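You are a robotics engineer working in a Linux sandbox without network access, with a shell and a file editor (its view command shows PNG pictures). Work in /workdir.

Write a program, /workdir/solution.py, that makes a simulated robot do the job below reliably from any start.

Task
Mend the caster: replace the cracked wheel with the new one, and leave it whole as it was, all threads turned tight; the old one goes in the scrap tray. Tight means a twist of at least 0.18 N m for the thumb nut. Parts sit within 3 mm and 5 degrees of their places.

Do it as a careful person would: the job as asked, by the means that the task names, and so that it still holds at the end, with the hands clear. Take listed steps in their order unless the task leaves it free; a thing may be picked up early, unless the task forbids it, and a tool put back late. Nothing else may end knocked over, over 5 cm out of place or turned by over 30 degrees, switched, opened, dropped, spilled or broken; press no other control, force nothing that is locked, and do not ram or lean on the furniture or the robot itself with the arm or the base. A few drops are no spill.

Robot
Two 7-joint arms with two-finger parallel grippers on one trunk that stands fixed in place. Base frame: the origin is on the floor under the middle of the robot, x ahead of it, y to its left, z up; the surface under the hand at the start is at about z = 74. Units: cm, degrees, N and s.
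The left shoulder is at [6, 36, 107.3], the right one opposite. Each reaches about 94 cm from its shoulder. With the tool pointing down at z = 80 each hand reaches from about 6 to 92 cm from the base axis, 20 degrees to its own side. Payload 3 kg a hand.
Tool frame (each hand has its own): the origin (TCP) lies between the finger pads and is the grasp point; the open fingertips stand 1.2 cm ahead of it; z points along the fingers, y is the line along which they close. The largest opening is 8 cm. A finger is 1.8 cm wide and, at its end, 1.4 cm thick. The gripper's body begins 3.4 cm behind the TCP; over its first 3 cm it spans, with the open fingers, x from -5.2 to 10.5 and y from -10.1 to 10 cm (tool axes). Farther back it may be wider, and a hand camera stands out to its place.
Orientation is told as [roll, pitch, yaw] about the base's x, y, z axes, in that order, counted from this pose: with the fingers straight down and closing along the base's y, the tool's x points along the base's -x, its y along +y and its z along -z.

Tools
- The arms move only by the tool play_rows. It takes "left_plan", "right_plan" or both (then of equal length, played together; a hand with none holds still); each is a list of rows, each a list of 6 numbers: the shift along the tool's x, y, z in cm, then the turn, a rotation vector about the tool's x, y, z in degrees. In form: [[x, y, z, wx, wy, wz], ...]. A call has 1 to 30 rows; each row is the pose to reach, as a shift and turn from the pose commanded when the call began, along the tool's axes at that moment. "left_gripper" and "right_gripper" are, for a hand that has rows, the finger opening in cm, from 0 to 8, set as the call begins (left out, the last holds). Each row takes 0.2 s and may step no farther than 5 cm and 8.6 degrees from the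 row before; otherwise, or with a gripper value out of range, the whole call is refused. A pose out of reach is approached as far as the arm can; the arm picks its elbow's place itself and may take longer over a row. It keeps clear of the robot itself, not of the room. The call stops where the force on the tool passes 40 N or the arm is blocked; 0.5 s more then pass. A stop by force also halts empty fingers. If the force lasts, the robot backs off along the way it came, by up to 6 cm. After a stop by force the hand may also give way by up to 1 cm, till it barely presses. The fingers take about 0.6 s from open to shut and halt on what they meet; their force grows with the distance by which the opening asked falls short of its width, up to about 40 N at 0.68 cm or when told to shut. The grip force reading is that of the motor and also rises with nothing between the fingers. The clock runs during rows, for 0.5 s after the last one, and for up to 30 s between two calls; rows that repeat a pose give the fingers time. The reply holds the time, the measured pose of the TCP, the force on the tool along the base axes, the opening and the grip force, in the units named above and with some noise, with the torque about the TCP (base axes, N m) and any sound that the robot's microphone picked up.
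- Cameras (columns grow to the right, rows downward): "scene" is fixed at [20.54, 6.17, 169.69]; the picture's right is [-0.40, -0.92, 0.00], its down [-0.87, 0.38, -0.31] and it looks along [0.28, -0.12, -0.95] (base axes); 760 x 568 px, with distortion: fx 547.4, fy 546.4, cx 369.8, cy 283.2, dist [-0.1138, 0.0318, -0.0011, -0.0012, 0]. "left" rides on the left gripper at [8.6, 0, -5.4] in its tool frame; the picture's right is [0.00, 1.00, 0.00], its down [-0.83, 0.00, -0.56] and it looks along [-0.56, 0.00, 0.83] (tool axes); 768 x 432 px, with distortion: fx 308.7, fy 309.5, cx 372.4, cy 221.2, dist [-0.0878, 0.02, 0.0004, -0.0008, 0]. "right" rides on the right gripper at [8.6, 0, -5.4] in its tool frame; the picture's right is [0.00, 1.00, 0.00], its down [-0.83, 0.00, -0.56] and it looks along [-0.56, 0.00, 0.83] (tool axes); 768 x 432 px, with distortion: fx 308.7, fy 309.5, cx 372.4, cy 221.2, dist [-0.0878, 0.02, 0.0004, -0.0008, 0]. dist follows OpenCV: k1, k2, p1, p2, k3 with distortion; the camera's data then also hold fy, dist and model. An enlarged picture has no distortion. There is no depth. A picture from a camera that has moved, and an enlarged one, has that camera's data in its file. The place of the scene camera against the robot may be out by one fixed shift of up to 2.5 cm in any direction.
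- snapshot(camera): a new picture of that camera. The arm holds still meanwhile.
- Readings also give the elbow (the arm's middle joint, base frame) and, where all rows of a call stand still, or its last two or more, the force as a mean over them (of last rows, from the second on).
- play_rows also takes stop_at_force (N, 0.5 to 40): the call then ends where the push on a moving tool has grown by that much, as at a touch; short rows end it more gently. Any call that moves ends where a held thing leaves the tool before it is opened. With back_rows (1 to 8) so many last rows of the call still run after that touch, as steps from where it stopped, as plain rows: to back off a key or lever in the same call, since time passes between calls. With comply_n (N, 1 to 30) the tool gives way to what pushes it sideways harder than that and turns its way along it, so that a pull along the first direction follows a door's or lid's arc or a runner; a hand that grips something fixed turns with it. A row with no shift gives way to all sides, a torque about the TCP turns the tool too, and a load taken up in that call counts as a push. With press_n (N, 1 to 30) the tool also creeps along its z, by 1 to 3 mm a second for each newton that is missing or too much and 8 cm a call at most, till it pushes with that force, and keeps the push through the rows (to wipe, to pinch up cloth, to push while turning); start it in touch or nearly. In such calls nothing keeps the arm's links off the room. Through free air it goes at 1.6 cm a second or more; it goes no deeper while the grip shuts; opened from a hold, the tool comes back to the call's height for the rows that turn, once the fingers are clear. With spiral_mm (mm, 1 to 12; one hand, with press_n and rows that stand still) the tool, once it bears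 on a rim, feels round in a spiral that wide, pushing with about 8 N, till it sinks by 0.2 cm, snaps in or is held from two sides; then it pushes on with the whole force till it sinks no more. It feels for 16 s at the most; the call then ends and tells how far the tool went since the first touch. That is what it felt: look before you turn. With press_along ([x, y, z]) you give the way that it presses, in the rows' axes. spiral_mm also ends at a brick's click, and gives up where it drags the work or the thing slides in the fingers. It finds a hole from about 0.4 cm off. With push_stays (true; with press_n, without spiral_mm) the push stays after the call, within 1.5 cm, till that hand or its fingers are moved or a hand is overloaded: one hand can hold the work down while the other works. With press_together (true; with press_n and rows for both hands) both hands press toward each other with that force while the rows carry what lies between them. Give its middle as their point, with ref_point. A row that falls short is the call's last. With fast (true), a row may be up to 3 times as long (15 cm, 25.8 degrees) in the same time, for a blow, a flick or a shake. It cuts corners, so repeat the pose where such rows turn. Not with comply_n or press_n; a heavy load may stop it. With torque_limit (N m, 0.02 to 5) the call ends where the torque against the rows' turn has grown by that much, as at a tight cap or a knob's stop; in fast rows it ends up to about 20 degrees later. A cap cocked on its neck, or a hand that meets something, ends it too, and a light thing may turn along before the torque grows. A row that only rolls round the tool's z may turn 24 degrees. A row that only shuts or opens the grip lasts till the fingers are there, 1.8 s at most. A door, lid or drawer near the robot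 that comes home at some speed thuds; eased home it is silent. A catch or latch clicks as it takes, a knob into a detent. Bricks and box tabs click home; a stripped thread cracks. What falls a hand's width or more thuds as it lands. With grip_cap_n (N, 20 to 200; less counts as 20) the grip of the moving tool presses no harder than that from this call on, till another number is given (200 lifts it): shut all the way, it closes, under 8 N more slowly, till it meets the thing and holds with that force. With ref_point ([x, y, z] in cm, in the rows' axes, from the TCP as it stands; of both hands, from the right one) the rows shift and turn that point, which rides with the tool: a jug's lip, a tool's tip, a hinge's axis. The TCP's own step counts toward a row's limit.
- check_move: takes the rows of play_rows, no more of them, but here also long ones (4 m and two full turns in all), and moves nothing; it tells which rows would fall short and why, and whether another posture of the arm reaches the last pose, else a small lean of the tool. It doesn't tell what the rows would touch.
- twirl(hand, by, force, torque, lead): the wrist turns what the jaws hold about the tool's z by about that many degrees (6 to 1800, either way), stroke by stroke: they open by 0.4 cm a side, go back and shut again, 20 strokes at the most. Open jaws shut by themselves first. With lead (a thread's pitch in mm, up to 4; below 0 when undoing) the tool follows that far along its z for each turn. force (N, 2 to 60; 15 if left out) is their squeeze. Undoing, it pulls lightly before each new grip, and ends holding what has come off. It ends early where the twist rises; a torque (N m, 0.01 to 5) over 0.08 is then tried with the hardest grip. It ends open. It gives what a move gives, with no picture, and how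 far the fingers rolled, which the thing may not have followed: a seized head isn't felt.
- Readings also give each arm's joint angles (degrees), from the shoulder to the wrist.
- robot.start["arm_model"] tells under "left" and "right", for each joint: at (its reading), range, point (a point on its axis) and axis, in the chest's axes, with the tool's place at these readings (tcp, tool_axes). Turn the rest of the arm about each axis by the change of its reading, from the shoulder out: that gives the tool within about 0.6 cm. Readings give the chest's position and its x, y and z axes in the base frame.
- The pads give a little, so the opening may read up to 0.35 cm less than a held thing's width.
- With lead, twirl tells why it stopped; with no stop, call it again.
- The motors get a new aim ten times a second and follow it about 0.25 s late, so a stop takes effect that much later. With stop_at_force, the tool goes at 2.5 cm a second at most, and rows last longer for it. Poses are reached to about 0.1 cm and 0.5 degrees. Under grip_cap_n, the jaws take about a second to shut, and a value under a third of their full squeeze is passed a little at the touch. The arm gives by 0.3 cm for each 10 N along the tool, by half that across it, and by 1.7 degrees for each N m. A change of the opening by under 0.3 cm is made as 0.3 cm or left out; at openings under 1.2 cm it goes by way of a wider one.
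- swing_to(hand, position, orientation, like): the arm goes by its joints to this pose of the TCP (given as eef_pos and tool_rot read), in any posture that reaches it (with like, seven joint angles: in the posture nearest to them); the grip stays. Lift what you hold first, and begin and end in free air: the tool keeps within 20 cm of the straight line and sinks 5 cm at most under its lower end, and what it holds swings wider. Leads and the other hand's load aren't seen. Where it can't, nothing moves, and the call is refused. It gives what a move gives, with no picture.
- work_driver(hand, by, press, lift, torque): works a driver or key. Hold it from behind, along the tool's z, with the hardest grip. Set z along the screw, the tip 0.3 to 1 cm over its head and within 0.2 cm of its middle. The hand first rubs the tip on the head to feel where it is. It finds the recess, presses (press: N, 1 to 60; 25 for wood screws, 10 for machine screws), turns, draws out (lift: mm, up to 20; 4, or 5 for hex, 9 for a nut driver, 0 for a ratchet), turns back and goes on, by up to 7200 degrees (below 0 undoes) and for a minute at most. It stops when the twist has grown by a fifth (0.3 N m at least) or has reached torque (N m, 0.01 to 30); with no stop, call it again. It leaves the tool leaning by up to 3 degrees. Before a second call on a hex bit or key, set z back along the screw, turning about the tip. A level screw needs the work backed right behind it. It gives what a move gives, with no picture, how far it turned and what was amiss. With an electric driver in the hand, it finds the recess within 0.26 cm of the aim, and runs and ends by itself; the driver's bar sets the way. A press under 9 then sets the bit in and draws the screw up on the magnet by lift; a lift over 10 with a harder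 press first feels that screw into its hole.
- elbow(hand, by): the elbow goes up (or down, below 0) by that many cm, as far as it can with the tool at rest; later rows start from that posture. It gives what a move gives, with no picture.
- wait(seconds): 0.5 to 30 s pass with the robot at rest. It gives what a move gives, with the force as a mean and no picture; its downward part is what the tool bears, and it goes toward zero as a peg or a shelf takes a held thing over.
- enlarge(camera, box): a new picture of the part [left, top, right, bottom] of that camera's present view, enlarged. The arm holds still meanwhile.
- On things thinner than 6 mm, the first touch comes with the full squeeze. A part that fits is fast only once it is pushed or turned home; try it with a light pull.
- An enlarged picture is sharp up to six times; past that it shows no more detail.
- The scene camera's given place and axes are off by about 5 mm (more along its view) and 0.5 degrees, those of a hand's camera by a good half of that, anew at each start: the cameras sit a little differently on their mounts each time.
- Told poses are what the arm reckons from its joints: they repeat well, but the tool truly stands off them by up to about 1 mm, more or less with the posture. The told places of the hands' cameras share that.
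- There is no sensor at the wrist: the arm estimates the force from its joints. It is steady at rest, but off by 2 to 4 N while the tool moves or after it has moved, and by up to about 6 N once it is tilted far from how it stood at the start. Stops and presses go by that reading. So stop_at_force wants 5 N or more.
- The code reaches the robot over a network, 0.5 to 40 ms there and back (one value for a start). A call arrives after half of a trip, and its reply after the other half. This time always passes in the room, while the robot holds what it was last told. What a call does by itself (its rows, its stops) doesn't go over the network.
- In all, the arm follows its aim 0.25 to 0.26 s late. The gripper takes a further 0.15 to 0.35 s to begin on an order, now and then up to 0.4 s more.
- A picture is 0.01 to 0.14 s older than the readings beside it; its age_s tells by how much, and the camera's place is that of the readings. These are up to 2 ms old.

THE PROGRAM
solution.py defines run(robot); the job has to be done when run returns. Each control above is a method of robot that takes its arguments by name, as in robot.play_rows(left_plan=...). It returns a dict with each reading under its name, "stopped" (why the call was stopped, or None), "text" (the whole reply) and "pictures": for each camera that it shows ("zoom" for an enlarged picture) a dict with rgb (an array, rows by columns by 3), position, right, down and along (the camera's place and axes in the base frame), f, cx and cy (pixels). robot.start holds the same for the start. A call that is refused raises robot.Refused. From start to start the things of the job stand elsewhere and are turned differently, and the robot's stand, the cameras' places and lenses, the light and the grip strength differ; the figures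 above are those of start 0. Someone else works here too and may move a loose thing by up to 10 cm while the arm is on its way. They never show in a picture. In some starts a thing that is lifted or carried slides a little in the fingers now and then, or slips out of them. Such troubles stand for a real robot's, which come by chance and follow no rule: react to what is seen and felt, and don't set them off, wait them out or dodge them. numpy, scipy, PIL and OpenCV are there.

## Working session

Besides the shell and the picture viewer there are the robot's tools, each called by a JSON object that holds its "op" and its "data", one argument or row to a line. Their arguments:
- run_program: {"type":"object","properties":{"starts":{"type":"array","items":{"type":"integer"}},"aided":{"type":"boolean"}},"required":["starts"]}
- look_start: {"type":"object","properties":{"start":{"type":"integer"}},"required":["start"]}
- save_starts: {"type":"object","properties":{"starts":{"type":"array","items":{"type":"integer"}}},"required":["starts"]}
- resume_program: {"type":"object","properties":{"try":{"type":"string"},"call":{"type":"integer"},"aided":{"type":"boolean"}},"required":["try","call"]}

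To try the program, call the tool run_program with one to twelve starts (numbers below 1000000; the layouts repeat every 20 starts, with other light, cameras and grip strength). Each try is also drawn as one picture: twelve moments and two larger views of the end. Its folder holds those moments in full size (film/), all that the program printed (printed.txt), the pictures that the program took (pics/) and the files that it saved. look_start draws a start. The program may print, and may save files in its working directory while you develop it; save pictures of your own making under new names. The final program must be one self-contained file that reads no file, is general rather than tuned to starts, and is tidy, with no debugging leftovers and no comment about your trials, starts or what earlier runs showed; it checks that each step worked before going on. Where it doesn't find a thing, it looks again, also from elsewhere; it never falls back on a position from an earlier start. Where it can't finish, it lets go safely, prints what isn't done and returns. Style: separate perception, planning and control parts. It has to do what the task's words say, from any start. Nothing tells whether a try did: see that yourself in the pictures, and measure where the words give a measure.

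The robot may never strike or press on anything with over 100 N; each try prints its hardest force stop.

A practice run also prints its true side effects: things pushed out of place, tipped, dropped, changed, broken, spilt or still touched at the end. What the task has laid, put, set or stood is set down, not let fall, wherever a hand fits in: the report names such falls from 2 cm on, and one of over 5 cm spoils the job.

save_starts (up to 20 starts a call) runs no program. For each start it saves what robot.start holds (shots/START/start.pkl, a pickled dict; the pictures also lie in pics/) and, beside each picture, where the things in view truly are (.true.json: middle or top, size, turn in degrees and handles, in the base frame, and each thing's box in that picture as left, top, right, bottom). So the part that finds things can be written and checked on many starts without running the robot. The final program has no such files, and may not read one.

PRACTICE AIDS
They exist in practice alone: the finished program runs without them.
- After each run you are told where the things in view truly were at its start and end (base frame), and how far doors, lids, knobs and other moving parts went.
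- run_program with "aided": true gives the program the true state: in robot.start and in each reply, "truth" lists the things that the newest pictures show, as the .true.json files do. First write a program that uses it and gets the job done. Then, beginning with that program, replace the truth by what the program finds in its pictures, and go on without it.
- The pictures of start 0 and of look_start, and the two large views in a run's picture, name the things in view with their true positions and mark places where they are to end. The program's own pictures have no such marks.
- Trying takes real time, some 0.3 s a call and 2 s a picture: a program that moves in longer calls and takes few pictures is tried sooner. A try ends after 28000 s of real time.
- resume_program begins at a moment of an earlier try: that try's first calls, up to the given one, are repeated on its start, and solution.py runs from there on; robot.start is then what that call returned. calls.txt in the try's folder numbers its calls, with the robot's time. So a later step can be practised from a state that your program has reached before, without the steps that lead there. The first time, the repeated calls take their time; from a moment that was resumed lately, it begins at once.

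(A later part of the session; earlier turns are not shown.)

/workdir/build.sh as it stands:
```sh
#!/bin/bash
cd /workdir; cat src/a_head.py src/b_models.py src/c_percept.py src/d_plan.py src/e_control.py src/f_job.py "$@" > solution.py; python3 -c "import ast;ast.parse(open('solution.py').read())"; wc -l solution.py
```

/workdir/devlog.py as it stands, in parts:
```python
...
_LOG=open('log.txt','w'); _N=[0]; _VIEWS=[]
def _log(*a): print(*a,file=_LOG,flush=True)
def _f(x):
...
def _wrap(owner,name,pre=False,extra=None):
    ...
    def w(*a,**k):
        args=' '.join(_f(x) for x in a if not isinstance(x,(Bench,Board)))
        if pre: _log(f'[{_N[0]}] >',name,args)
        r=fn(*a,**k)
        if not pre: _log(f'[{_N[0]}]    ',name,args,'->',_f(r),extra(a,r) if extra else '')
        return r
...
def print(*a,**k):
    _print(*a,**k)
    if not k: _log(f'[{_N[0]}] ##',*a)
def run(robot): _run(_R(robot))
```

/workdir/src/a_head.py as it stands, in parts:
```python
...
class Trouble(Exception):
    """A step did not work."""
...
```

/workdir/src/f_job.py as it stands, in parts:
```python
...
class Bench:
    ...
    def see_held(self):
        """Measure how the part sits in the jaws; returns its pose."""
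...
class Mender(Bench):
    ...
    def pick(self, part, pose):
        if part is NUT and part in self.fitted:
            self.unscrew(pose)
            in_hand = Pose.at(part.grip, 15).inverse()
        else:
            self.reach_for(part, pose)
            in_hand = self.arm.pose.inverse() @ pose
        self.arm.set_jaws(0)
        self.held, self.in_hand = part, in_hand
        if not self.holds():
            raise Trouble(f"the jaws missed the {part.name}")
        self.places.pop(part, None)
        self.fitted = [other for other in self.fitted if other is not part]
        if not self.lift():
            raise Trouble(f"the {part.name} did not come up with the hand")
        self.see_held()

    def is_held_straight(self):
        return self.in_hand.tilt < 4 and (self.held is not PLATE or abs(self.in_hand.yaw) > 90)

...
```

View /workdir/runs/015_start6/film.png

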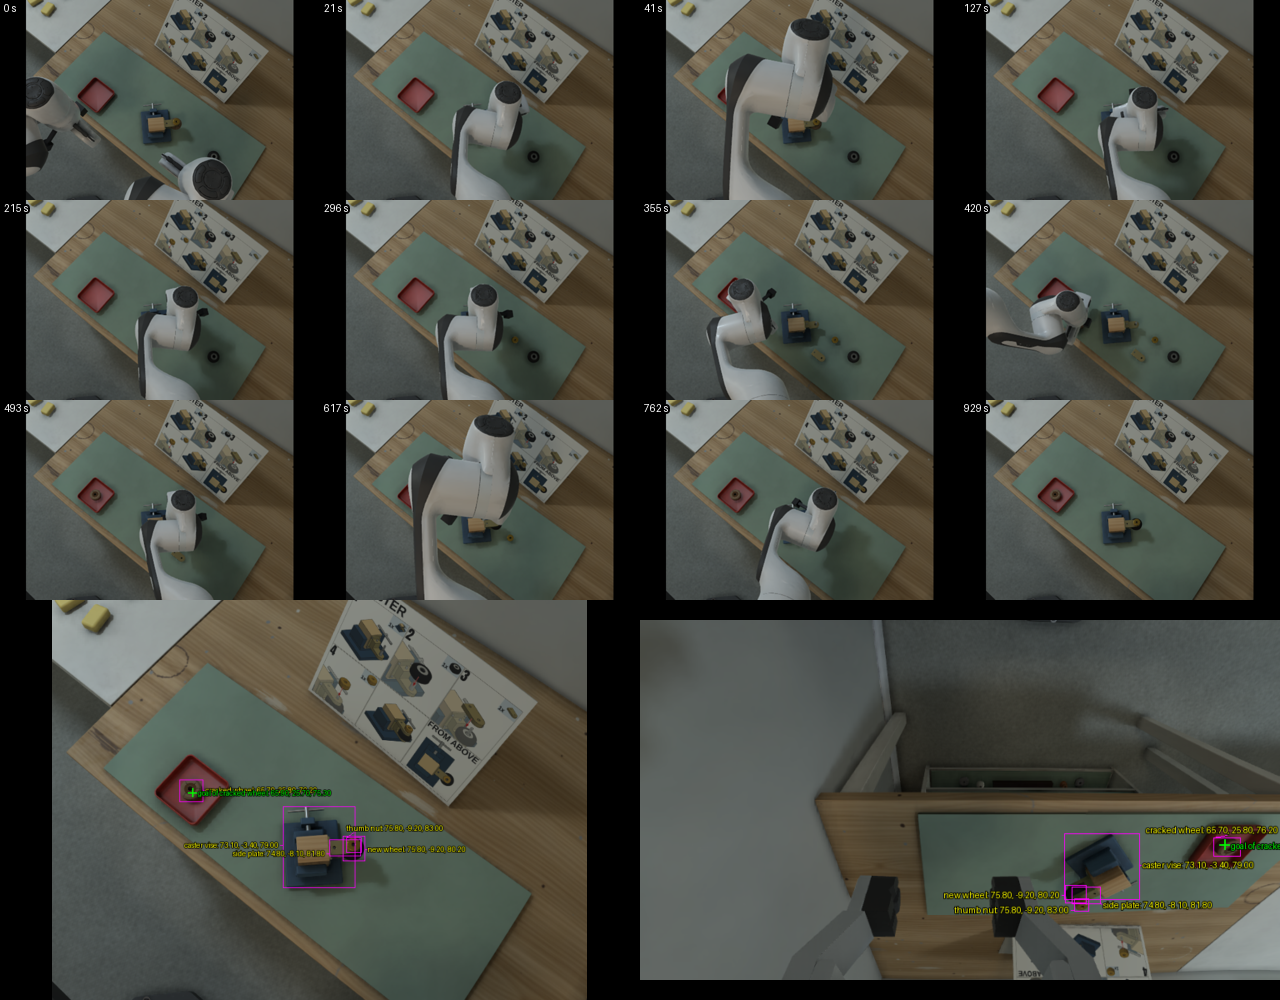

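```bash
cd /workdir && ls -l --time-style=full-iso runs/015_start2 runs/015_start6 | cut -c30-; ls -l --time-style=full-iso runs/015_start2/pics | sed -n '2p;$p' | cut -c30-; ls -l --time-style=full-iso runs/015_start6/pics | sed -n '2p;$p'| cut -c30-; nproc; sed -n '1,/Done: fit the side plate/p' runs/015_start2/log.txt | grep -v "set_jaws\|lift \|fit_held\|> locate\|> bring\|plan_park" | cut -c1-175
```

```text
339 1970-01-01 00:00:00.000000000 +0000 calls.txt
096 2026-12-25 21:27:05.045703587 +0000 film
466 1970-01-01 00:00:00.000000000 +0000 film.png
152 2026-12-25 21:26:38.345702611 +0000 log.txt
096 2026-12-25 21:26:04.948914834 +0000 pics
296 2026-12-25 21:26:38.345702611 +0000 printed.txt
558 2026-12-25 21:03:15.695281428 +0000 solution.py
758 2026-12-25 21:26:04.961701391 +0000 views.pkl



146 1970-01-01 00:00:00.000000000 +0000 calls.txt
096 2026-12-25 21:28:27.081706585 +0000 film
796 1970-01-01 00:00:00.000000000 +0000 film.png
676 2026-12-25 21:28:00.103697870 +0000 log.txt
096 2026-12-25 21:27:20.396746747 +0000 pics
534 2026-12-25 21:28:00.103697870 +0000 printed.txt
558 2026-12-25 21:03:15.530967448 +0000 solution.py
567 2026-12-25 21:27:20.405704148 +0000 views.pkl
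70 1970-01-01 00:00:00.000000000 +0000 000_left.json
48 1970-01-01 00:00:00.000000000 +0000 269_zoom.png
67 1970-01-01 00:00:00.000000000 +0000 000_left.json
96 1970-01-01 00:00:00.000000000 +0000 351_zoom.png
2
[4]     find_board V2 -> B(P([55.76  7.02 74.9 ] y-0.3 t0.0) [ 4.49  0.13 -0.02]) 
[7]     find_board V3 -> B(P([55.89  7.22 74.9 ] y-0.2 t0.0) [ 4.41  0.13 -0.03]) 
[7]     find_tray V3 -> P([53.27 18.41 74.9 ] y-13.0 t0.0) 
[7]     find_vise V3 -> [56.27  1.79 74.9 ] 
[8]     fit_vise V4 [56.27  1.79 74.9 ] -> Fit(P([52.63 -5.11 74.9 ] y-107.2 t0.0) s0.79) 
[27]     calibrate [V5, V6, V7, V8, V9, V10] thumb nut P([52.63 -5.11 82.2 ] y-107.2 t0.0) -> [[ 0.04  0.08 -0.51 -0.03  0.29 -0.49], P([52.73 -5.12 82.35] y-106.7 t0.0)] 
[27] > search new wheel right
[30]     find_tray V11 -> P([53.17 18.68 75.05] y-12.1 t0.0) 
[30]     find_vise V11 -> [56.36  1.97 75.05] 
[31]     fit_vise V12 [56.36  1.97 75.05] -> Fit(P([52.78 -4.96 75.05] y-106.7 t0.0) s0.81) 
[31]     find_spots V11 new wheel -> [[ 62.25 -19.    75.05], [51.25 -1.5  75.05], [ 62.25 -22.    75.05], [ 65.   -20.25  75.05]] 
[34]     looks_like V13 new wheel Fit(P([ 62.62 -20.1   75.04] y0.0 t0.0) s1.00) -> True [-1.06 -0.13  0.07]
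[34] ## Done: find the caster, the tray and the new wheel.
[37]     looks_like V14 thumb nut Fit(P([52.82 -5.13 82.33] y-106.6 t0.0) s0.99) -> True [-0.67  0.24  1.23]
[37] > pick thumb nut P([52.82 -5.13 82.33] y-106.6 t0.0)
[41]     sink_to right P([52.82 -5.13 83.78] y88.4 t0.0) 9.00 -> True | at P([52.87 -5.12 83.77] y88.3 t0.0) F[-0.5, 0.3, -0.2] w4.61 g0.1 None  
[42]     twirl right -1800 -> None | at P([52.72 -5.15 84.07] y-101.4 t0.5) F[-1.3, -0.8, -0.5] w4.14 g0.0 None -890.0 
[48]     looks_like V15 thumb nut Fit(P([52.77 -5.13 82.59] y-115.7 t0.0) s0.98) -> True [-0.72  0.25  1.24]
[52]     sink_to right P([52.77 -5.13 84.04] y79.3 t0.0) 9.00 -> True | at P([52.77 -5.13 84.08] y79.4 t0.1) F[-0.8, -0.4, -0.4] w4.64 g0.0 None  
[53]     twirl right -1800 -> None | at P([52.73 -5.13 84.34] y-99.9 t0.0) F[-0.6, -0.6, -0.6] w4.14 g0.2 None -900.0 
[59]     looks_like V16 thumb nut Fit(P([52.73 -5.13 82.83] y-114.7 t0.0) s0.97) -> True [-0.61  0.24  1.23]
[63]     sink_to right P([52.73 -5.13 84.28] y80.3 t0.0) 9.00 -> True | at P([52.74 -5.11 84.26] y80.3 t0.1) F[-1.0, -1.3, 0.1] w4.64 g0.0 None  
[64]     twirl right -1800 -> it has come off its thread and is still held | at P([52.66 -5.25 84.92] y-99.7 t0.3) F[0.5, -0.6, -1.0] w2.63 g24.6 it has come off its thread an
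[75]     see_held  -> P([52.64 -5.16 84.21] y-114.2 t0.2) in hand P([-0.06 -0.03 -1.47] y-14.7 t0.3)
[75] > set_down P([ 49.82 -13.76  75.05] y58.6 t0.0)
[79]     sink_to right P([ 49.81 -13.7   76.02] y73.3 t0.3) 7.00 -> False | at P([ 49.88 -13.68  76.46] y73.7 t0.4) F[0.4, -1.0, -0.4] w2.59 g40.1 stopped in row 14 (right han
[85]     looks_like V18 thumb nut Fit(P([ 49.88 -13.71  74.95] y58.6 t0.0) s0.74) -> True [-0.46  0.23  1.2 ]
[85] ## Done: take off the thumb nut.
[88]     looks_like V19 side plate Fit(P([52.74 -5.13 81.46] y-106.6 t0.0) s0.91) -> True [0.18 0.01 0.4 ]
[88] > pick side plate P([52.74 -5.13 81.46] y-106.6 t0.0)
[92]     sink_to right P([53.17 -3.69 82.86] y73.4 t0.0) 9.00 -> True | at P([53.22 -3.7  82.85] y72.9 t0.4) F[-0.9, -1.7, 0.0] w4.82 g0.0 None  
[95]     see_held  -> P([52.79 -5.06 84.17] y-106.1 t0.8) in hand P([-1.36  0.   -1.52] y-179.4 t1.0)
[95] > set_down P([42.41 -8.83 75.05] y164.0 t0.0)
[98]     sink_to right P([43.74 -9.24 76.04] y-16.7 t1.0) 7.00 -> False | at P([43.73 -9.26 76.48] y-16.9 t0.9) F[0.3, -0.8, 0.5] w2.7 g40.3 stopped in row 13 (right hand): th
[104]     looks_like V21 side plate Fit(P([42.23 -8.81 75.04] y163.6 t0.0) s1.00) -> True [-0.2   0.02  0.52]
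[104] ## Done: take off the side plate.
[107]     looks_like V22 cracked wheel Fit(P([52.74 -5.11 79.39] y-106.7 t0.0) s0.90) -> True [-0.24 -0.1   0.58]
[107] > pick cracked wheel P([52.74 -5.11 79.39] y-106.7 t0.0)
[111]     sink_to right P([52.74 -5.11 80.79] y78.3 t0.0) 9.00 -> True | at P([52.77 -5.05 80.73] y78.3 t0.3) F[-0.1, 0.1, -0.4] w6.52 g0.0 None  
[114]     see_held  -> P([52.74 -5.08 84.32] y-106.7 t0.0) in hand P([-0.04  0.04 -1.27] y175.0 t0.3)
[116]     find_tray V24 -> P([53.34 18.51 75.05] y-11.9 t0.0) 
[117]     see_held  -> P([53.2  18.66 84.36] y-91.0 t0.1) in hand P([-0.05  0.01 -1.3 ] y175.0 t0.4)
[117] > set_down P([53.34 18.51 75.45] y-90.8 t0.0)
[120]     sink_to right P([53.35 18.56 76.25] y94.2 t0.4) 7.00 -> False | at P([53.39 18.58 76.72] y94.0 t0.3) F[0.1, -0.9, 0.1] w4.5 g40.6 stopped in row 14 (right hand): the
[126]     looks_like V26 cracked wheel Fit(P([53.42 18.53 75.35] y-90.8 t0.0) s0.90) -> True [-0.08 -0.11  0.46]
[126] ## Done: put the cracked wheel in the tray.
[130]     looks_like V27 new wheel Fit(P([ 62.64 -20.09  75.03] y0.0 t0.0) s1.00) -> True [-1.23 -0.12  0.05]
[130] > pick new wheel P([ 62.64 -20.09  75.03] y0.0 t0.0)
[134]     sink_to right P([ 62.64 -20.09  76.43] y65.0 t0.0) 9.00 -> True | at P([ 62.79 -20.02  76.47] y65.2 t0.3) F[-0.4, 0.1, -0.5] w6.52 g0.1 None  
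[138]     see_held  -> P([ 62.72 -20.17  84.29] y-0.0 t0.0) in hand P([-0.14  0.02 -1.4 ] y-65.2 t0.3)
[138] > fit_on 
[140]     fit_caster V29 P([52.78 -4.96 75.05] y-106.7 t0.0) [] -> Fit(P([52.73 -5.12 75.05] y-106.6 t0.0) s0.87) 
[141]     see_held  -> P([54.52  0.7  84.26] y8.3 t0.2) in hand P([-0.1   0.05 -1.4 ] y-65.2 t0.3)
[144]     sink_to right P([52.82 -5.03 80.45] y73.4 t0.3) 8.00 -> False | at P([52.86 -5.   82.76] y73.6 t0.6) F[-1.1, -1.0, -0.1] w4.43 g41.1 stopped in row 4 (right hand): t
[145]     see_held  -> P([52.79 -5.11 81.39] y8.4 t0.2) in hand P([-0.12  0.03 -1.37] y-65.2 t0.4)
[146]     feel_round right 8.00 -> None | at P([52.78 -5.05 80.86] y73.6 t0.4) F[-0.8, 0.1, -0.8] w4.43 g40.1 stopped in row 5 (right hand): it sank and bears again, or is hel
[147]     see_held  -> P([52.74 -5.15 79.44] y8.4 t0.1) in hand P([-0.11  0.   -1.42] y-65.2 t0.4)
[151]     looks_like V33 new wheel Fit(P([52.77 -5.17 79.44] y-106.6 t0.0) s0.94) -> True [-1.02 -0.13  0.1 ]
[151] ## Done: fit the new wheel.
[155]     looks_like V34 side plate Fit(P([42.2  -8.83 75.05] y163.7 t0.0) s1.00) -> True [-0.25  0.03  0.53]
[155] > pick side plate P([42.2  -8.83 75.05] y163.7 t0.0)
[159]     sink_to right P([43.64 -9.25 76.45] y-16.3 t0.0) 9.00 -> True | at P([43.64 -9.27 76.39] y-16.2 t0.2) F[-0.2, -0.5, 0.5] w4.82 g0.1 None  
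[163]     see_held  -> P([42.31 -8.93 84.11] y164.0 t0.6) in hand P([-1.38 -0.03 -1.52] y-179.9 t0.4)
[163] > fit_on 
[165]     fit_caster V36 P([52.73 -5.12 75.05] y-106.6 t0.0) [new wheel] -> Fit(P([52.75 -5.14 75.05] y-106.4 t0.0) s0.83) 
[166]     see_held  -> P([54.07 -0.69 84.29] y-106.7 t0.8) in hand P([-1.35  0.01 -1.51] y-179.9 t0.5)
[169]     sink_to right P([53.15 -3.85 82.55] y73.4 t0.5) 8.00 -> True | at P([53.17 -3.81 82.87] y73.6 t0.3) F[-1.0, 0.6, 4.6] w2.7 g41.1 None  
[170]     see_held  -> P([52.8  -5.03 81.32] y-105.8 t1.1) in hand P([-1.28  0.01 -1.55] y-179.4 t1.0)
[174]     looks_like V39 side plate Fit(P([52.78 -5.23 81.5 ] y-106.1 t0.0) s0.94) -> True [0.24 0.01 0.4 ]
[174] ## Done: fit the side plate.
```

```bash
cd /workdir && python3 - <<'EOF'
s=open('src/f_job.py').read()
s=s.replace('''            raise Trouble(f"the {part.name} did not come up with the hand")
        self.see_held()
''','''            raise Trouble(f"the {part.name} did not come up with the hand")
        if self.is_held_straight():
            self.see_held()
''')
open('src/f_job.py','w').write(s)
s=open('devlog.py').read()
s=s.replace("def _log(*a): print(*a,file=_LOG,flush=True)","import time\n_T0=time.time()\ndef _log(*a): print(*a,file=_LOG,flush=True)")
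s=s.replace("_log(f'[{_N[0]}] ##',*a)","_log(f'[{_N[0]}] ##',*a,round(time.time()-_T0),round(time.process_time()))")
s=s.replace("for x in a if not isinstance(x,(Bench,Board)))","for x in a[:4] if not isinstance(x,(Bench,Board)))")
open('devlog.py','w').write(s)
EOF
./build.sh devlog.py
```

```text
1276 solution.py
```

{"op": "run_program", "data": {
  "starts": [0,21,23,24,25,27,28,29,30,31,33,34]
}}

```text
start 0: the program ran to its end; ended at 837 s after 249 calls; force stops 0; side effects: none; picture: runs/016_start0/film.png
truly, at the start (base frame, cm): caster vise middle [55.2, -2.9, 79.0], turned -95.0 degrees; new wheel middle [58.5, -32.6, 75.8], turned 32.0 degrees; side plate middle [52.9, -7.3, 81.8], turned -95.0 degrees; thumb nut middle [52.8, -8.8, 83.0], turned -95.0 degrees; cracked wheel middle [52.8, -8.8, 80.2], turned -95.0 degrees; scrap tray top [46.6, 17.8, 75.3], turned -89.0 degrees; scrap tray middle [46.6, 17.8, 76.0], turned -89.0 degrees; caster work board middle [55.9, -7.1, 74.4], turned -89.0 degrees; caster leaflet middle [88.5, -0.2, 87.3], turned -96.0 degrees
truly, at the end (base frame, cm): caster vise middle [55.1, -3.0, 79.0], turned -95.0 degrees; new wheel middle [52.6, -8.8, 80.2], turned 71.0 degrees; side plate middle [52.8, -7.4, 81.8], turned -96.0 degrees; thumb nut middle [52.7, -8.9, 83.0], turned -136.0 degrees; cracked wheel middle [46.6, 17.6, 76.2], turned -78.0 degrees; scrap tray top [46.6, 17.8, 75.3], turned -89.0 degrees; scrap tray middle [46.6, 17.8, 76.0], turned -89.0 degrees
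Done: find the caster, the tray and the new wheel.
Done: take off the thumb nut.
Done: take off the side plate.
Done: put the cracked wheel in the tray.
Done: fit the new wheel.
Done: fit the side plate.
The thumb nut is seated and holds a twist of 0.34 N m.
Done: fit and tighten the thumb nut.

start 21: the program ran to its end; ended at 865 s after 263 calls; force stops 0; side effects: none; picture: runs/016_start21/film.png
truly, at the start (base frame, cm): caster vise middle [50.4, -1.6, 79.0], turned -123.0 degrees; new wheel middle [63.2, -21.0, 75.8], turned 139.0 degrees; side plate middle [46.3, -4.3, 81.8], turned -123.0 degrees; thumb nut middle [45.5, -5.6, 83.0], turned -123.0 degrees; cracked wheel middle [45.5, -5.6, 80.2], turned -123.0 degrees; scrap tray top [40.4, 16.3, 75.3], turned -89.0 degrees; caster leaflet middle [83.6, 3.6, 87.3], turned -95.0 degrees; caster work board middle [50.0, -8.5, 74.4], turned -89.0 degrees; scrap tray middle [40.4, 16.3, 76.0], turned -89.0 degrees
truly, at the end (base frame, cm): caster vise middle [50.2, -1.8, 79.0], turned -124.0 degrees; new wheel middle [45.3, -5.8, 80.2], turned -160.0 degrees; side plate middle [46.1, -4.6, 81.8], turned -124.0 degrees; thumb nut middle [45.2, -5.8, 83.0], turned 165.0 degrees; cracked wheel middle [40.5, 16.0, 76.2], turned -104.0 degrees; scrap tray top [40.4, 16.3, 75.3], turned -89.0 degrees; scrap tray middle [40.4, 16.3, 76.0], turned -89.0 degrees
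Done: find the caster, the tray and the new wheel.
Done: take off the thumb nut.
Done: take off the side plate.
Done: put the cracked wheel in the tray.
Trouble: the fingers met something by the new wheel.
Done: fit the new wheel.
Done: fit the side plate.
The thumb nut is seated and holds a twist of 0.31 N m.
Done: fit and tighten the thumb nut.

start 23: the program ran to its end; ended at 731 s after 276 calls; force stops 0; side effects: none; picture: runs/016_start23/film.png
truly, at the start (base frame, cm): caster vise middle [53.9, 6.5, 79.0], turned -132.0 degrees; new wheel middle [52.3, -19.0, 75.8], turned 70.0 degrees; side plate middle [49.4, 4.4, 81.8], turned -132.0 degrees; thumb nut middle [48.4, 3.3, 83.0], turned -132.0 degrees; cracked wheel middle [48.4, 3.3, 80.2], turned -132.0 degrees; scrap tray top [41.0, 32.1, 75.3], turned -90.0 degrees; scrap tray middle [41.0, 32.1, 76.0], turned -90.0 degrees; caster leaflet middle [82.4, 5.9, 87.3], turned -93.0 degrees; caster work board middle [50.1, 7.1, 74.4], turned -90.0 degrees
truly, at the end (base frame, cm): caster vise middle [53.7, 6.3, 79.0], turned -134.0 degrees; new wheel middle [52.3, -19.0, 75.8], turned 70.0 degrees; side plate middle [50.1, -6.8, 75.3], turned -87.0 degrees; thumb nut middle [42.6, -3.9, 75.7], turned 120.0 degrees; cracked wheel middle [39.8, 19.9, 75.8], turned -8.0 degrees; scrap tray top [40.9, 32.1, 75.3], turned -90.0 degrees; scrap tray middle [40.9, 32.1, 76.0], turned -90.0 degrees
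Done: find the caster, the tray and the new wheel.
Done: take off the thumb nut.
Done: take off the side plate.
Trouble: the right arm stopped: out of reach.
Trouble: the right arm stopped: out of reach.
Trouble: the right arm stopped: out of reach.
Trouble: the right arm stopped: out of reach.
Trouble: the right arm stopped: out of reach.
Trouble: the right arm stopped: out of reach.
Trouble: the cracked wheel did not come up with the hand.
Trouble: the cracked wheel did not come up with the hand.
Trouble: the right arm stopped: out of reach.
Trouble: the right arm stopped: stopped in row 8 (right hand): the held thing left the tool; the commanded pose is now the measured one.
Stopped: the cracked wheel did not get to its place. Not done: put the cracked wheel in the tray; fit the new wheel; fit the side plate; fit and tighten the thumb nut.

start 24: the program ran to its end; ended at 1175 s after 457 calls; force stops 0; side effects: none; picture: runs/016_start24/film.png
truly, at the start (base frame, cm): caster vise middle [58.7, -12.5, 79.0], turned -100.0 degrees; new wheel middle [72.5, -13.3, 75.8], turned -9.0 degrees; side plate middle [56.0, -16.7, 81.8], turned -100.0 degrees; thumb nut middle [55.8, -18.1, 83.0], turned -100.0 degrees; cracked wheel middle [55.8, -18.1, 80.2], turned -100.0 degrees; scrap tray top [50.6, 12.8, 75.3], turned -90.0 degrees; scrap tray middle [50.6, 12.8, 76.0], turned -90.0 degrees; caster work board middle [59.8, -12.1, 74.4], turned -90.0 degrees
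truly, at the end (base frame, cm): caster vise middle [58.5, -12.6, 79.0], turned -102.0 degrees; new wheel middle [55.5, -18.2, 80.2], turned 43.0 degrees; side plate middle [55.8, -16.7, 81.8], turned -102.0 degrees; thumb nut middle [55.5, -18.2, 83.0], turned -93.0 degrees; cracked wheel middle [50.9, 12.6, 76.2], turned -73.0 degrees; scrap tray top [50.6, 12.8, 75.3], turned -90.0 degrees
Done: find the caster, the tray and the new wheel.
Done: take off the thumb nut.
Done: take off the side plate.
Done: put the cracked wheel in the tray.
Done: fit the new wheel.
Done: fit the side plate.
Stopped: the thumb nut does not get tight. Not done: fit and tighten the thumb nut.

start 25: the program ran to its end; ended at 811 s after 284 calls; force stops 0; side effects: none; picture: runs/016_start25/film.png
truly, at the start (base frame, cm): caster vise middle [52.5, 0.5, 79.0], turned -113.0 degrees; new wheel middle [53.7, -20.5, 75.8], turned 76.0 degrees; side plate middle [48.9, -2.9, 81.8], turned -113.0 degrees; thumb nut middle [48.3, -4.3, 83.0], turned -113.0 degrees; cracked wheel middle [48.3, -4.3, 80.2], turned -113.0 degrees; scrap tray top [36.3, 29.2, 75.3], turned -90.0 degrees; caster work board middle [45.3, 4.2, 74.4], turned -90.0 degrees; scrap tray middle [36.3, 29.2, 76.0], turned -90.0 degrees; caster leaflet middle [78.4, 11.6, 87.3], turned -84.0 degrees
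truly, at the end (base frame, cm): caster vise middle [52.4, 0.5, 79.0], turned -114.0 degrees; new wheel middle [53.7, -20.5, 75.8], turned 76.0 degrees; side plate middle [37.6, -6.7, 75.3], turned -114.0 degrees; thumb nut middle [43.7, -12.7, 75.7], turned -99.0 degrees; cracked wheel middle [37.6, -17.3, 75.8], turned 141.0 degrees; scrap tray top [36.3, 29.2, 75.3], turned -90.0 degrees; scrap tray middle [36.3, 29.2, 76.0], turned -90.0 degrees
Done: find the caster, the tray and the new wheel.
Done: take off the thumb nut.
Done: take off the side plate.
Trouble: the right arm stopped: out of reach.
Trouble: the right arm stopped: out of reach.
Trouble: the right arm stopped: out of reach.
Trouble: the right arm stopped: out of reach.
Trouble: the right arm stopped: out of reach.
Trouble: the right arm stopped: out of reach.
Trouble: the right arm stopped: out of reach.
Trouble: the right arm stopped: out of reach.
Trouble: the right arm stopped: out of reach.
Trouble: the right arm stopped: out of reach.
Stopped: the cracked wheel did not get to its place. Not done: put the cracked wheel in the tray; fit the new wheel; fit the side plate; fit and tighten the thumb nut.

start 27: the program ran to its end; ended at 700 s after 219 calls; force stops 0; side effects: none; picture: runs/016_start27/film.png
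truly, at the start (base frame, cm): caster vise middle [41.0, -4.2, 79.0], turned -146.0 degrees; new wheel middle [57.1, -16.5, 75.8], turned 64.0 degrees; side plate middle [36.2, -5.2, 81.8], turned -146.0 degrees; thumb nut middle [35.0, -6.0, 83.0], turned -146.0 degrees; cracked wheel middle [35.0, -6.0, 80.2], turned -146.0 degrees; scrap tray top [35.6, 19.9, 75.3], turned -90.0 degrees; caster work board middle [44.5, -5.2, 74.4], turned -90.0 degrees; caster leaflet middle [80.3, 4.7, 87.3], turned -94.0 degrees; scrap tray middle [35.6, 19.9, 76.0], turned -90.0 degrees
truly, at the end (base frame, cm): caster vise middle [41.0, -4.2, 79.0], turned -146.0 degrees; new wheel middle [34.9, -6.0, 80.2], turned 82.0 degrees; side plate middle [36.1, -5.2, 81.8], turned -146.0 degrees; thumb nut middle [34.9, -6.0, 83.0], turned 143.0 degrees; cracked wheel middle [35.6, 19.7, 76.2], turned -99.0 degrees; scrap tray top [35.6, 19.9, 75.3], turned -90.0 degrees; scrap tray middle [35.6, 19.9, 76.0], turned -90.0 degrees
Done: find the caster, the tray and the new wheel.
Done: take off the thumb nut.
Done: take off the side plate.
Done: put the cracked wheel in the tray.
Done: fit the new wheel.
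Done: fit the side plate.
The thumb nut is seated and holds a twist of 0.30 N m.
Done: fit and tighten the thumb nut.

start 28: the program ran to its end; ended at 671 s after 209 calls; force stops 0; side effects: none; picture: runs/016_start28/film.png
truly, at the start (base frame, cm): caster vise middle [65.9, -18.3, 79.0], turned -91.0 degrees; new wheel middle [74.3, -31.2, 75.8], turned -146.0 degrees; side plate middle [63.9, -22.8, 81.8], turned -91.0 degrees; thumb nut middle [63.9, -24.3, 83.0], turned -91.0 degrees; cracked wheel middle [63.9, -24.3, 80.2], turned -91.0 degrees; scrap tray top [65.0, 4.1, 75.3], turned -53.0 degrees; scrap tray middle [65.0, 4.1, 76.0], turned -53.0 degrees; caster work board middle [65.3, -10.1, 74.4], turned -89.0 degrees
truly, at the end (base frame, cm): caster vise middle [65.8, -18.3, 79.0], turned -91.0 degrees; new wheel middle [63.8, -24.3, 80.2], turned -92.0 degrees; side plate middle [63.8, -22.9, 81.8], turned -91.0 degrees; thumb nut middle [63.8, -24.3, 83.0], turned -163.0 degrees; cracked wheel middle [64.8, 3.9, 76.2], turned -76.0 degrees; scrap tray top [65.0, 4.1, 75.3], turned -53.0 degrees
Done: find the caster, the tray and the new wheel.
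Done: take off the thumb nut.
Done: take off the side plate.
Done: put the cracked wheel in the tray.
Done: fit the new wheel.
Done: fit the side plate.
The thumb nut is seated and holds a twist of 0.35 N m.
Done: fit and tighten the thumb nut.

start 29: the program ran to its end; ended at 1532 s after 953 calls; force stops 0; side effects: none; picture: runs/016_start29/film.png
truly, at the start (base frame, cm): caster vise middle [49.2, -12.2, 79.0], turned -87.0 degrees; new wheel middle [65.4, -22.7, 75.8], turned -17.0 degrees; side plate middle [47.5, -16.8, 81.8], turned -87.0 degrees; thumb nut middle [47.6, -18.3, 83.0], turned -87.0 degrees; cracked wheel middle [47.6, -18.3, 80.2], turned -87.0 degrees; scrap tray top [46.6, 13.4, 75.3], turned -90.0 degrees; scrap tray middle [46.6, 13.4, 76.0], turned -90.0 degrees; caster work board middle [55.4, -11.7, 74.4], turned -90.0 degrees; caster leaflet middle [87.6, -13.4, 87.3], turned -87.0 degrees
truly, at the end (base frame, cm): caster vise middle [49.2, -12.2, 79.0], turned -87.0 degrees; new wheel middle [65.4, -22.7, 75.8], turned -17.0 degrees; side plate middle [55.2, -24.0, 75.3], turned -86.0 degrees; thumb nut middle [47.6, -28.0, 75.7], turned -159.0 degrees; cracked wheel middle [48.0, -12.0, 83.6], turned -86.0 degrees; scrap tray top [46.6, 13.4, 75.3], turned -90.0 degrees; scrap tray middle [46.6, 13.4, 76.0], turned -90.0 degrees
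Done: find the caster, the tray and the new wheel.
Done: take off the thumb nut.
Done: take off the side plate.
Trouble: the right arm stopped: stopped in row 6 (right hand): the held thing left the tool; the commanded pose is now the measured one.
Trouble: the cracked wheel is not to be found.
Trouble: the cracked wheel is not to be found.
Trouble: the cracked wheel is not to be found.
Trouble: the cracked wheel is not to be found.
Trouble: the cracked wheel is not to be found.
Trouble: the cracked wheel is not to be found.
Trouble: the cracked wheel is not to be found.
Trouble: the cracked wheel is not to be found.
Trouble: the cracked wheel is not to be found.
Stopped: the cracked wheel did not get to its place. Not done: put the cracked wheel in the tray; fit the new wheel; fit the side plate; fit and tighten the thumb nut.

start 30: the program ran to its end; ended at 682 s after 209 calls; force stops 0; side effects: none; picture: runs/016_start30/film.png
truly, at the start (base frame, cm): caster vise middle [59.4, -6.8, 79.0], turned -69.0 degrees; new wheel middle [60.7, -33.3, 75.8], turned 107.0 degrees; side plate middle [59.3, -11.7, 81.8], turned -69.0 degrees; thumb nut middle [59.9, -13.1, 83.0], turned -69.0 degrees; cracked wheel middle [59.9, -13.1, 80.2], turned -69.0 degrees; scrap tray top [51.1, 19.8, 75.3], turned -89.0 degrees; scrap tray middle [51.1, 19.8, 76.0], turned -89.0 degrees; caster work board middle [60.4, -5.1, 74.4], turned -89.0 degrees
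truly, at the end (base frame, cm): caster vise middle [59.4, -6.9, 79.0], turned -69.0 degrees; new wheel middle [59.9, -13.2, 80.2], turned 173.0 degrees; side plate middle [59.3, -11.9, 81.8], turned -68.0 degrees; thumb nut middle [59.8, -13.2, 83.0], turned -140.0 degrees; cracked wheel middle [51.0, 19.5, 76.2], turned -60.0 degrees; scrap tray top [51.1, 19.8, 75.3], turned -89.0 degrees; scrap tray middle [51.1, 19.8, 76.0], turned -89.0 degrees
Done: find the caster, the tray and the new wheel.
Done: take off the thumb nut.
Done: take off the side plate.
Done: put the cracked wheel in the tray.
Done: fit the new wheel.
Done: fit the side plate.
The thumb nut is seated and holds a twist of 0.33 N m.
Done: fit and tighten the thumb nut.

start 31: the program ran to its end; ended at 811 s after 266 calls; force stops 0; side effects: none; picture: runs/016_start31/film.png
truly, at the start (base frame, cm): caster vise middle [64.3, -11.5, 79.0], turned -142.0 degrees; new wheel middle [72.1, -41.1, 75.8], turned 95.0 degrees; side plate middle [59.5, -12.8, 81.8], turned -142.0 degrees; thumb nut middle [58.3, -13.8, 83.0], turned -142.0 degrees; cracked wheel middle [58.3, -13.7, 80.2], turned -142.0 degrees; scrap tray top [56.0, 12.1, 75.3], turned -90.0 degrees; scrap tray middle [56.0, 12.1, 76.0], turned -90.0 degrees; caster work board middle [64.9, -12.9, 74.4], turned -90.0 degrees
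truly, at the end (base frame, cm): caster vise middle [64.2, -11.6, 79.0], turned -143.0 degrees; new wheel middle [58.2, -13.7, 80.2], turned 87.0 degrees; side plate middle [59.4, -12.8, 81.8], turned -143.0 degrees; thumb nut middle [58.2, -13.7, 83.0], turned 52.0 degrees; cracked wheel middle [56.0, 12.0, 76.2], turned -117.0 degrees; scrap tray top [56.0, 12.1, 75.3], turned -90.0 degrees
Done: find the caster, the tray and the new wheel.
Done: take off the thumb nut.
Done: take off the side plate.
Done: put the cracked wheel in the tray.
Done: fit the new wheel.
Done: fit the side plate.
The thumb nut is seated and holds a twist of 0.41 N m.
Done: fit and tighten the thumb nut.

start 33: the program ran to its end; ended at 685 s after 219 calls; force stops 0; side effects: none; picture: runs/016_start33/film.png
truly, at the start (base frame, cm): caster vise middle [70.2, -9.2, 79.0], turned -96.0 degrees; new wheel middle [76.1, -28.7, 75.8], turned -89.0 degrees; side plate middle [67.8, -13.5, 81.8], turned -96.0 degrees; thumb nut middle [67.7, -15.0, 83.0], turned -96.0 degrees; cracked wheel middle [67.7, -15.0, 80.2], turned -96.0 degrees; scrap tray top [55.3, 21.9, 75.3], turned -88.0 degrees; scrap tray middle [55.3, 21.9, 76.0], turned -88.0 degrees; caster work board middle [65.0, -2.9, 74.4], turned -88.0 degrees
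truly, at the end (base frame, cm): caster vise middle [70.2, -9.3, 79.0], turned -97.0 degrees; new wheel middle [67.6, -15.1, 80.2], turned -41.0 degrees; side plate middle [67.8, -13.7, 81.8], turned -97.0 degrees; thumb nut middle [67.6, -15.1, 83.0], turned -167.0 degrees; cracked wheel middle [55.3, 21.6, 76.2], turned -71.0 degrees; scrap tray top [55.3, 21.9, 75.3], turned -88.0 degrees; scrap tray middle [55.3, 21.9, 76.0], turned -88.0 degrees
Done: find the caster, the tray and the new wheel.
Done: take off the thumb nut.
Done: take off the side plate.
Done: put the cracked wheel in the tray.
Done: fit the new wheel.
Done: fit the side plate.
The thumb nut is seated and holds a twist of 0.32 N m.
Done: fit and tighten the thumb nut.

start 34: the program ran to its end; ended at 1420 s after 376 calls; force stops 0; side effects: none; picture: runs/016_start34/film.png
truly, at the start (base frame, cm): caster vise middle [71.5, 0.6, 79.0], turned -104.0 degrees; new wheel middle [65.0, -27.7, 75.8], turned 178.0 degrees; side plate middle [68.6, -3.4, 81.8], turned -104.0 degrees; thumb nut middle [68.2, -4.8, 83.0], turned -104.0 degrees; cracked wheel middle [68.2, -4.8, 80.2], turned -104.0 degrees; scrap tray top [56.2, 25.8, 75.3], turned -89.0 degrees; scrap tray middle [56.2, 25.8, 76.0], turned -89.0 degrees; caster work board middle [65.6, 0.9, 74.4], turned -89.0 degrees
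truly, at the end (base frame, cm): caster vise middle [70.5, -2.4, 79.0], turned -98.0 degrees; new wheel middle [67.8, -8.0, 80.2], turned -156.0 degrees; side plate middle [68.0, -6.6, 81.8], turned -98.0 degrees; thumb nut middle [67.8, -8.1, 83.0], turned -55.0 degrees; cracked wheel middle [56.1, 26.1, 76.2], turned 156.0 degrees; scrap tray top [56.2, 25.8, 75.3], turned -89.0 degrees; scrap tray middle [56.2, 25.8, 76.0], turned -89.0 degrees
Done: find the caster, the tray and the new wheel.
Trouble: the thumb nut does not come off.
Trouble: the thumb nut has left its stud.
Done: take off the thumb nut.
Done: take off the side plate.
Done: put the cracked wheel in the tray.
Done: fit the new wheel.
Done: fit the side plate.
The thumb nut is seated and holds a twist of 0.31 N m.
Done: fit and tighten the thumb nut.
```

```bash
cd /workdir; F='set_jaws\|lift \|fit_held\|> locate\|> bring\|plan_park'; echo == 25; grep -v "$F" runs/016_start25/log.txt | sed -n '/Done: take off the side/,$p' | head -9 | cut -c1-200; echo == 24;  grep -v "$F\|sink_to" runs/016_start24/log.txt | sed -n '/Done: fit the side/,$p' | cut -c1-210 | head -32; echo == 34;  grep -v "$F" runs/016_start34/log.txt | sed -n '/Done: find the/,/Done: take off the thumb/p' | cut -c1-210; grep -h "##.*tighten" runs/016*/log.txt | awk '{print $(NF-1),$NF}' | tr '\n' ';'
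```

```text
== 25
[94] ## Done: take off the side plate. 415 6
[97]     looks_like V22 cracked wheel Fit(P([48.24 -4.18 79.45] y-114.0 t0.0) s0.89) -> True [-0.23 -0.11  0.56]
[97] > pick cracked wheel P([48.24 -4.18 79.45] y-114.0 t0.0)
[101]     sink_to right P([48.24 -4.18 80.85] y81.0 t0.0) 9.00 -> True | at P([48.23 -4.07 80.84] y81.2 t0.3) F[-1.5, 0.8, -2.4] w6.49 g0.1 None  
[104]     see_held  -> P([48.25 -4.17 84.39] y-114.1 t0.1) in hand P([-0.1  -0.   -1.29] y164.8 t0.2)
[105] ## Trouble: the right arm stopped: out of reach. 446 7
[106] > set_down P([ 37.66 -17.23  75.11] y-129.2 t0.0)
[109]     sink_to right P([ 37.7  -17.14  75.9 ] y66.0 t0.2) 7.00 -> False | at P([ 37.56 -17.17  76.44] y66.0 t0.5) F[0.1, -0.5, 0.1] w4.59 g42.0 stopped in row 12 (right hand): the force on the tool
[115]     looks_like V24 cracked wheel Fit(P([ 37.54 -17.26  74.97] y-129.2 t0.0) s0.90) -> True [-0.18 -0.11  0.46]
== 24
[173] ## Done: fit the side plate. 611 11
[177]     looks_like V41 thumb nut Fit(P([ 55.85 -27.73  75.  ] y64.5 t0.0) s0.74) -> True [-0.31  0.21  1.2 ]
[177] > pick thumb nut P([ 55.85 -27.73  75.  ] y64.5 t0.0)
[185]     see_held  -> P([ 55.79 -27.8   84.27] y64.9 t0.1) in hand P([-0.07 -0.   -1.39] y15.6 t0.3)
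[185] > fit_on 
[187]     fit_caster V43 P([ 55.66 -18.2   75.03] y-100.8 t0.0) [new wheel, side plate] -> Fit(P([ 55.68 -18.23  75.03] y-101.1 t0.0) s0.72) 
[188]     see_held  -> P([ 56.77 -12.36  84.26] y94.5 t0.7) in hand P([-0.07 -0.03 -1.37] y15.3 t0.6)
[191]     see_held  -> P([ 55.64 -18.21  82.97] y92.1 t0.3) in hand P([-0.06  0.01 -1.4 ] y13.3 t0.7)
[192]     twirl right 1800 -> None | at P([ 55.64 -18.22  84.26] y-122.1 t1.1) F[-1.5, 0.6, -0.8] w4.03 g0.1 None 1100.0 
[204]     looks_like V46 thumb nut Fit(P([ 55.62 -18.21  82.65] y-86.4 t0.0) s0.95) -> True [-0.87  0.28  1.36]
[206]     looks_like V47 thumb nut Fit(P([ 55.62 -18.21  82.65] y-86.3 t0.0) s0.94) -> True [-0.83  0.27  1.34]
[211]     twirl right 1800 -> the twist at the wrist rose to the torque asked for | at P([ 55.61 -18.2   83.9 ] y-83.5 t0.4) F[-0.9, 0.2, 0.8] w4.14 g0.0 the twist at the wrist rose to the torque asked for 1073
[215]     looks_like V48 thumb nut Fit(P([ 55.57 -18.23  82.36] y-113.3 t0.0) s0.96) -> True [-0.87  0.28  1.36]
[217]     looks_like V49 thumb nut Fit(P([ 55.57 -18.22  82.35] y-113.3 t0.0) s0.94) -> True [-0.81  0.26  1.31]
[238]     try_twist P([ 55.57 -18.22  82.35] y-113.3 t0.0) -> 0.20 
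[239]     twirl right 1800 -> the twist at the wrist rose to the torque asked for | at P([ 55.57 -18.14  83.78] y57.5 t0.1) F[0.0, 1.0, -0.6] w3.93 g0.1 the twist at the wrist rose to the torque asked for 2.0 
[242]     looks_like V50 thumb nut Fit(P([ 55.53 -18.26  82.35] y-116.3 t0.0) s0.96) -> True [-0.81  0.26  1.32]
[244]     looks_like V51 thumb nut Fit(P([ 55.52 -18.25  82.35] y-116.4 t0.0) s0.95) -> True [-0.87  0.26  1.35]
[265]     try_twist P([ 55.52 -18.25  82.35] y-116.4 t0.0) -> 0.18 
[266]     twirl right 1800 -> the twist at the wrist rose to the torque asked for | at P([ 55.53 -18.22  83.78] y55.8 t0.1) F[-0.3, 0.4, 0.6] w3.93 g0.1 the twist at the wrist rose to the torque asked for 1.0 
[269]     looks_like V52 thumb nut Fit(P([ 55.51 -18.23  82.35] y-87.4 t0.0) s0.96) -> True [-0.79  0.26  1.31]
[271]     looks_like V53 thumb nut Fit(P([ 55.51 -18.23  82.35] y-87.3 t0.0) s0.94) -> True [-0.84  0.26  1.32]
[292]     try_twist P([ 55.51 -18.23  82.35] y-87.3 t0.0) -> 0.26 
[293]     twirl right 1800 -> the twist at the wrist rose to the torque asked for | at P([ 55.55 -18.19  83.83] y55.1 t0.1) F[-0.7, 0.0, -0.5] w3.93 g0.0 the twist at the wrist rose to the torque asked for 1.0 
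[296]     looks_like V54 thumb nut Fit(P([ 55.5  -18.23  82.34] y-88.4 t0.0) s0.93) -> True [-0.86  0.28  1.37]
[298]     looks_like V55 thumb nut Fit(P([ 55.5  -18.23  82.34] y-88.3 t0.0) s0.97) -> True [-0.77  0.27  1.33]
[319]     try_twist P([ 55.5  -18.23  82.34] y-88.3 t0.0) -> 0.23 
[320]     twirl right 1800 -> the twist at the wrist rose to the torque asked for | at P([ 55.51 -18.19  83.77] y54.2 t0.1) F[-1.0, -1.4, 1.1] w3.93 g0.1 the twist at the wrist rose to the torque asked for 1.0 
[323]     looks_like V56 thumb nut Fit(P([ 55.49 -18.22  82.36] y-89.1 t0.0) s0.92) -> True [-0.85  0.26  1.33]
[325]     looks_like V57 thumb nut Fit(P([ 55.49 -18.22  82.36] y-89.0 t0.0) s0.96) -> True [-0.84  0.27  1.34]
[346]     try_twist P([ 55.49 -18.22  82.36] y-89.0 t0.0) -> 0.25 
[347]     twirl right 1800 -> the twist at the wrist rose to the torque asked for | at P([ 55.5  -18.17  83.82] y52.9 t0.1) F[0.2, -1.2, -0.2] w3.93 g0.0 the twist at the wrist rose to the torque asked for 1.0 
== 34
[34] ## Done: find the caster, the tray and the new wheel. 51 4
[37]     looks_like V14 thumb nut Fit(P([68.19 -4.84 82.26] y-104.4 t0.0) s0.97) -> True [-1.01  0.27  1.31]
[37] > pick thumb nut P([68.19 -4.84 82.26] y-104.4 t0.0)
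[41]     sink_to right P([68.19 -4.84 83.71] y60.6 t0.0) 9.00 -> True | at P([68.21 -4.93 83.66] y60.5 t0.2) F[0.7, 0.6, 0.1] w4.59 g0.2 None  
[42]     twirl right -1800 -> None | at P([68.21 -4.86 83.99] y-119.4 t0.4) F[0.6, -1.6, -1.2] w4.12 g0.1 None -900.0 
[46]     looks_like V15 thumb nut Fit(P([68.18 -4.82 82.52] y-105.2 t0.0) s0.97) -> True [-0.98  0.26  1.3 ]
[50]     sink_to right P([68.18 -4.82 83.97] y89.8 t0.0) 9.00 -> True | at P([68.19 -4.82 83.97] y90.0 t0.1) F[0.2, -0.4, -0.3] w4.62 g0.0 None  
[51]     twirl right -1800 -> None | at P([68.15 -4.85 84.23] y-120.2 t0.4) F[1.2, 1.0, -0.7] w4.12 g0.0 None -870.0 
[55]     looks_like V16 thumb nut Fit(P([68.11 -4.83 82.76] y-104.7 t0.0) s0.97) -> True [-1.15  0.28  1.37]
[59]     sink_to right P([68.11 -4.83 84.21] y90.3 t0.0) 9.00 -> True | at P([68.12 -4.84 84.2 ] y90.2 t0.2) F[0.7, 0.3, -0.1] w4.62 g0.0 None  
[60]     twirl right -1800 -> it turns too hard, or the strokes slip, at about 0.74 N m | at P([68.03 -4.96 84.42] y107.5 t0.0) F[-0.6, -0.4, 0.5] w4.12 g0.0 it turns too hard, or the strokes slip, at about 0.7
[63]     looks_like V17 thumb nut Fit(P([67.96 -4.89 82.84] y-103.1 t0.0) s0.97) -> True [-1.02  0.26  1.3 ]
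[67]     sink_to right P([67.96 -4.89 84.29] y61.9 t0.0) 9.00 -> True | at P([67.99 -4.89 84.35] y61.6 t0.1) F[0.1, 0.3, 1.9] w4.62 g0.0 None  
[68]     twirl right -1800 -> None | at P([67.87 -5.55 85.06] y-120.9 t0.7) F[-0.3, -0.3, 0.8] w4.03 g0.1 None -900.0 
[72]     looks_like V18 thumb nut Fit(P([67.92 -5.38 82.89] y-100.9 t0.0) s0.97) -> True [-0.94  0.26  1.3 ]
[76]     sink_to right P([67.92 -5.38 84.34] y64.1 t0.0) 9.00 -> True | at P([67.94 -5.34 84.37] y64.1 t0.1) F[-0.3, 0.2, 0.3] w4.62 g0.0 None  
[77]     twirl right -1800 -> None | at P([67.86 -6.06 85.01] y-118.2 t0.6) F[0.8, -1.3, 0.5] w4.03 g0.0 None -900.0 
[81]     looks_like V19 thumb nut Fit(P([67.89 -5.88 82.88] y-99.9 t0.0) s0.97) -> True [-0.95  0.25  1.32]
[85]     sink_to right P([67.89 -5.88 84.33] y65.1 t0.0) 9.00 -> True | at P([67.82 -5.86 84.34] y65.0 t0.2) F[0.2, -0.3, 1.8] w4.65 g0.1 None  
[86]     twirl right -1800 -> None | at P([67.86 -6.78 85.02] y-116.9 t0.6) F[0.7, 0.0, 2.1] w4.03 g0.0 None -900.0 
[90]     looks_like V20 thumb nut Fit(P([67.96 -6.47 82.89] y-128.4 t0.0) s0.82) -> True [-0.84  0.24  1.29]
[90] ## Trouble: the thumb nut does not come off. 706 7
[93]     looks_like V21 thumb nut Fit(P([67.96 -6.47 82.9 ] y-128.1 t0.0) s0.82) -> True [-0.78  0.23  1.28]
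[93] > pick thumb nut P([67.96 -6.47 82.9 ] y-128.1 t0.0)
[97]     sink_to right P([67.96 -6.47 84.35] y66.9 t0.0) 9.00 -> True | at P([67.95 -6.41 84.38] y66.9 t0.3) F[0.5, 0.5, 0.7] w4.62 g0.0 None  
[98]     twirl right -1800 -> None | at P([67.89 -7.07 84.99] y-123.0 t0.5) F[-0.1, 1.0, 1.3] w4.12 g0.0 None -890.0 
[102]     looks_like V22 thumb nut Fit(P([68.48 -3.51 81.4 ] y-85.1 t0.0) s0.26) -> False [-0.05  0.01  0.42]
[102] ## Trouble: the thumb nut has left its stud. 806 7
[105]     looks_like V23 thumb nut Fit(P([68.48 -3.46 81.24] y-90.0 t0.0) s0.26) -> False [-0.01  0.01  0.42]
[105] > search thumb nut right
[108]     find_tray V24 -> P([56.38 25.38 74.98] y0.0 t0.0) 
[108]     find_vise V24 -> [70.95  0.23 74.98] 
[109]     fit_vise V25 [70.95  0.23 74.98] -> Fit(P([67.93 -7.01 74.98] y-100.4 t0.0) s0.83) 
[109]     find_spots V24 thumb nut -> [[69.5  -8.5  74.98]] 
[112]     looks_like V26 thumb nut Fit(P([68.42 -6.63 75.28] y4.5 t0.0) s0.23) -> False [-0.33 -0.11  0.56]
[115]     looks_like V27 thumb nut Fit(P([70.8  -8.66 74.11] y4.7 t0.0) s0.26) -> False [-0.45  0.02  0.03]
[117]     looks_like V28 thumb nut Fit(P([67.93 -6.92 82.88] y-97.8 t0.0) s0.95) -> True [-0.92  0.25  1.29]
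[117] > pick thumb nut P([67.93 -6.92 82.88] y-97.8 t0.0)
[121]     sink_to right P([67.93 -6.92 84.33] y67.2 t0.0) 9.00 -> True | at P([67.88 -6.95 84.28] y67.1 t0.1) F[0.3, 0.4, 0.1] w4.59 g0.1 None  
[122]     twirl right -1800 -> it turns too hard, or the strokes slip, at about 0.72 N m | at P([67.83 -7.24 84.74] y111.6 t0.2) F[0.4, 0.2, 1.1] w4.09 g0.0 it turns too hard, or the strokes slip, at about 0.72
[125]     looks_like V29 thumb nut Fit(P([67.77 -7.27 82.87] y-97.7 t0.0) s0.98) -> True [-0.95  0.25  1.28]
[129]     sink_to right P([67.77 -7.27 84.32] y67.3 t0.0) 9.00 -> True | at P([67.74 -7.28 84.37] y67.1 t0.1) F[0.7, -0.2, -1.1] w4.59 g0.1 None  
[130]     twirl right -1800 -> None | at P([67.63 -8.04 84.99] y-121.8 t0.4) F[-0.5, 0.7, 0.4] w4.12 g0.1 None -890.0 
[134]     looks_like V30 thumb nut Fit(P([67.73 -7.78 82.89] y-96.4 t0.0) s0.99) -> True [-0.88  0.25  1.29]
[138]     sink_to right P([67.73 -7.78 84.34] y68.6 t0.0) 9.00 -> True | at P([67.71 -7.76 84.37] y68.5 t0.3) F[0.0, 0.3, 1.0] w4.62 g0.0 None  
[139]     twirl right -1800 -> it has come off its thread and is still held | at P([67.76 -8.2  85.05] y-121.2 t0.2) F[-0.1, 1.1, -0.5] w2.6 g45.0 it has come off its thread and is still held -350.0 
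[142]     see_held  -> P([67.8  -8.08 84.04] y-137.5 t0.3) in hand P([-0.09 -0.02 -1.59] y-16.3 t0.3)
[142] > set_down P([ 66.89 -16.75  74.98] y63.3 t0.0)
[146]     sink_to right P([ 66.89 -16.65  76.07] y79.6 t0.3) 7.00 -> False | at P([ 66.91 -16.68  76.59] y79.9 t0.5) F[-0.7, 0.8, 0.3] w2.6 g45.6 stopped in row 14 (right hand): the force on the tool changed by
[152]     looks_like V32 thumb nut Fit(P([ 66.93 -16.81  74.91] y49.8 t0.0) s0.78) -> True [-0.47  0.21  1.19]
[152] ## Done: take off the thumb nut. 1144 11
1076 15;1079 17;870 19;1605 20;982 18;988 14;881 14;1713 70;917 14;1078 15;895 14;1778 26;
```

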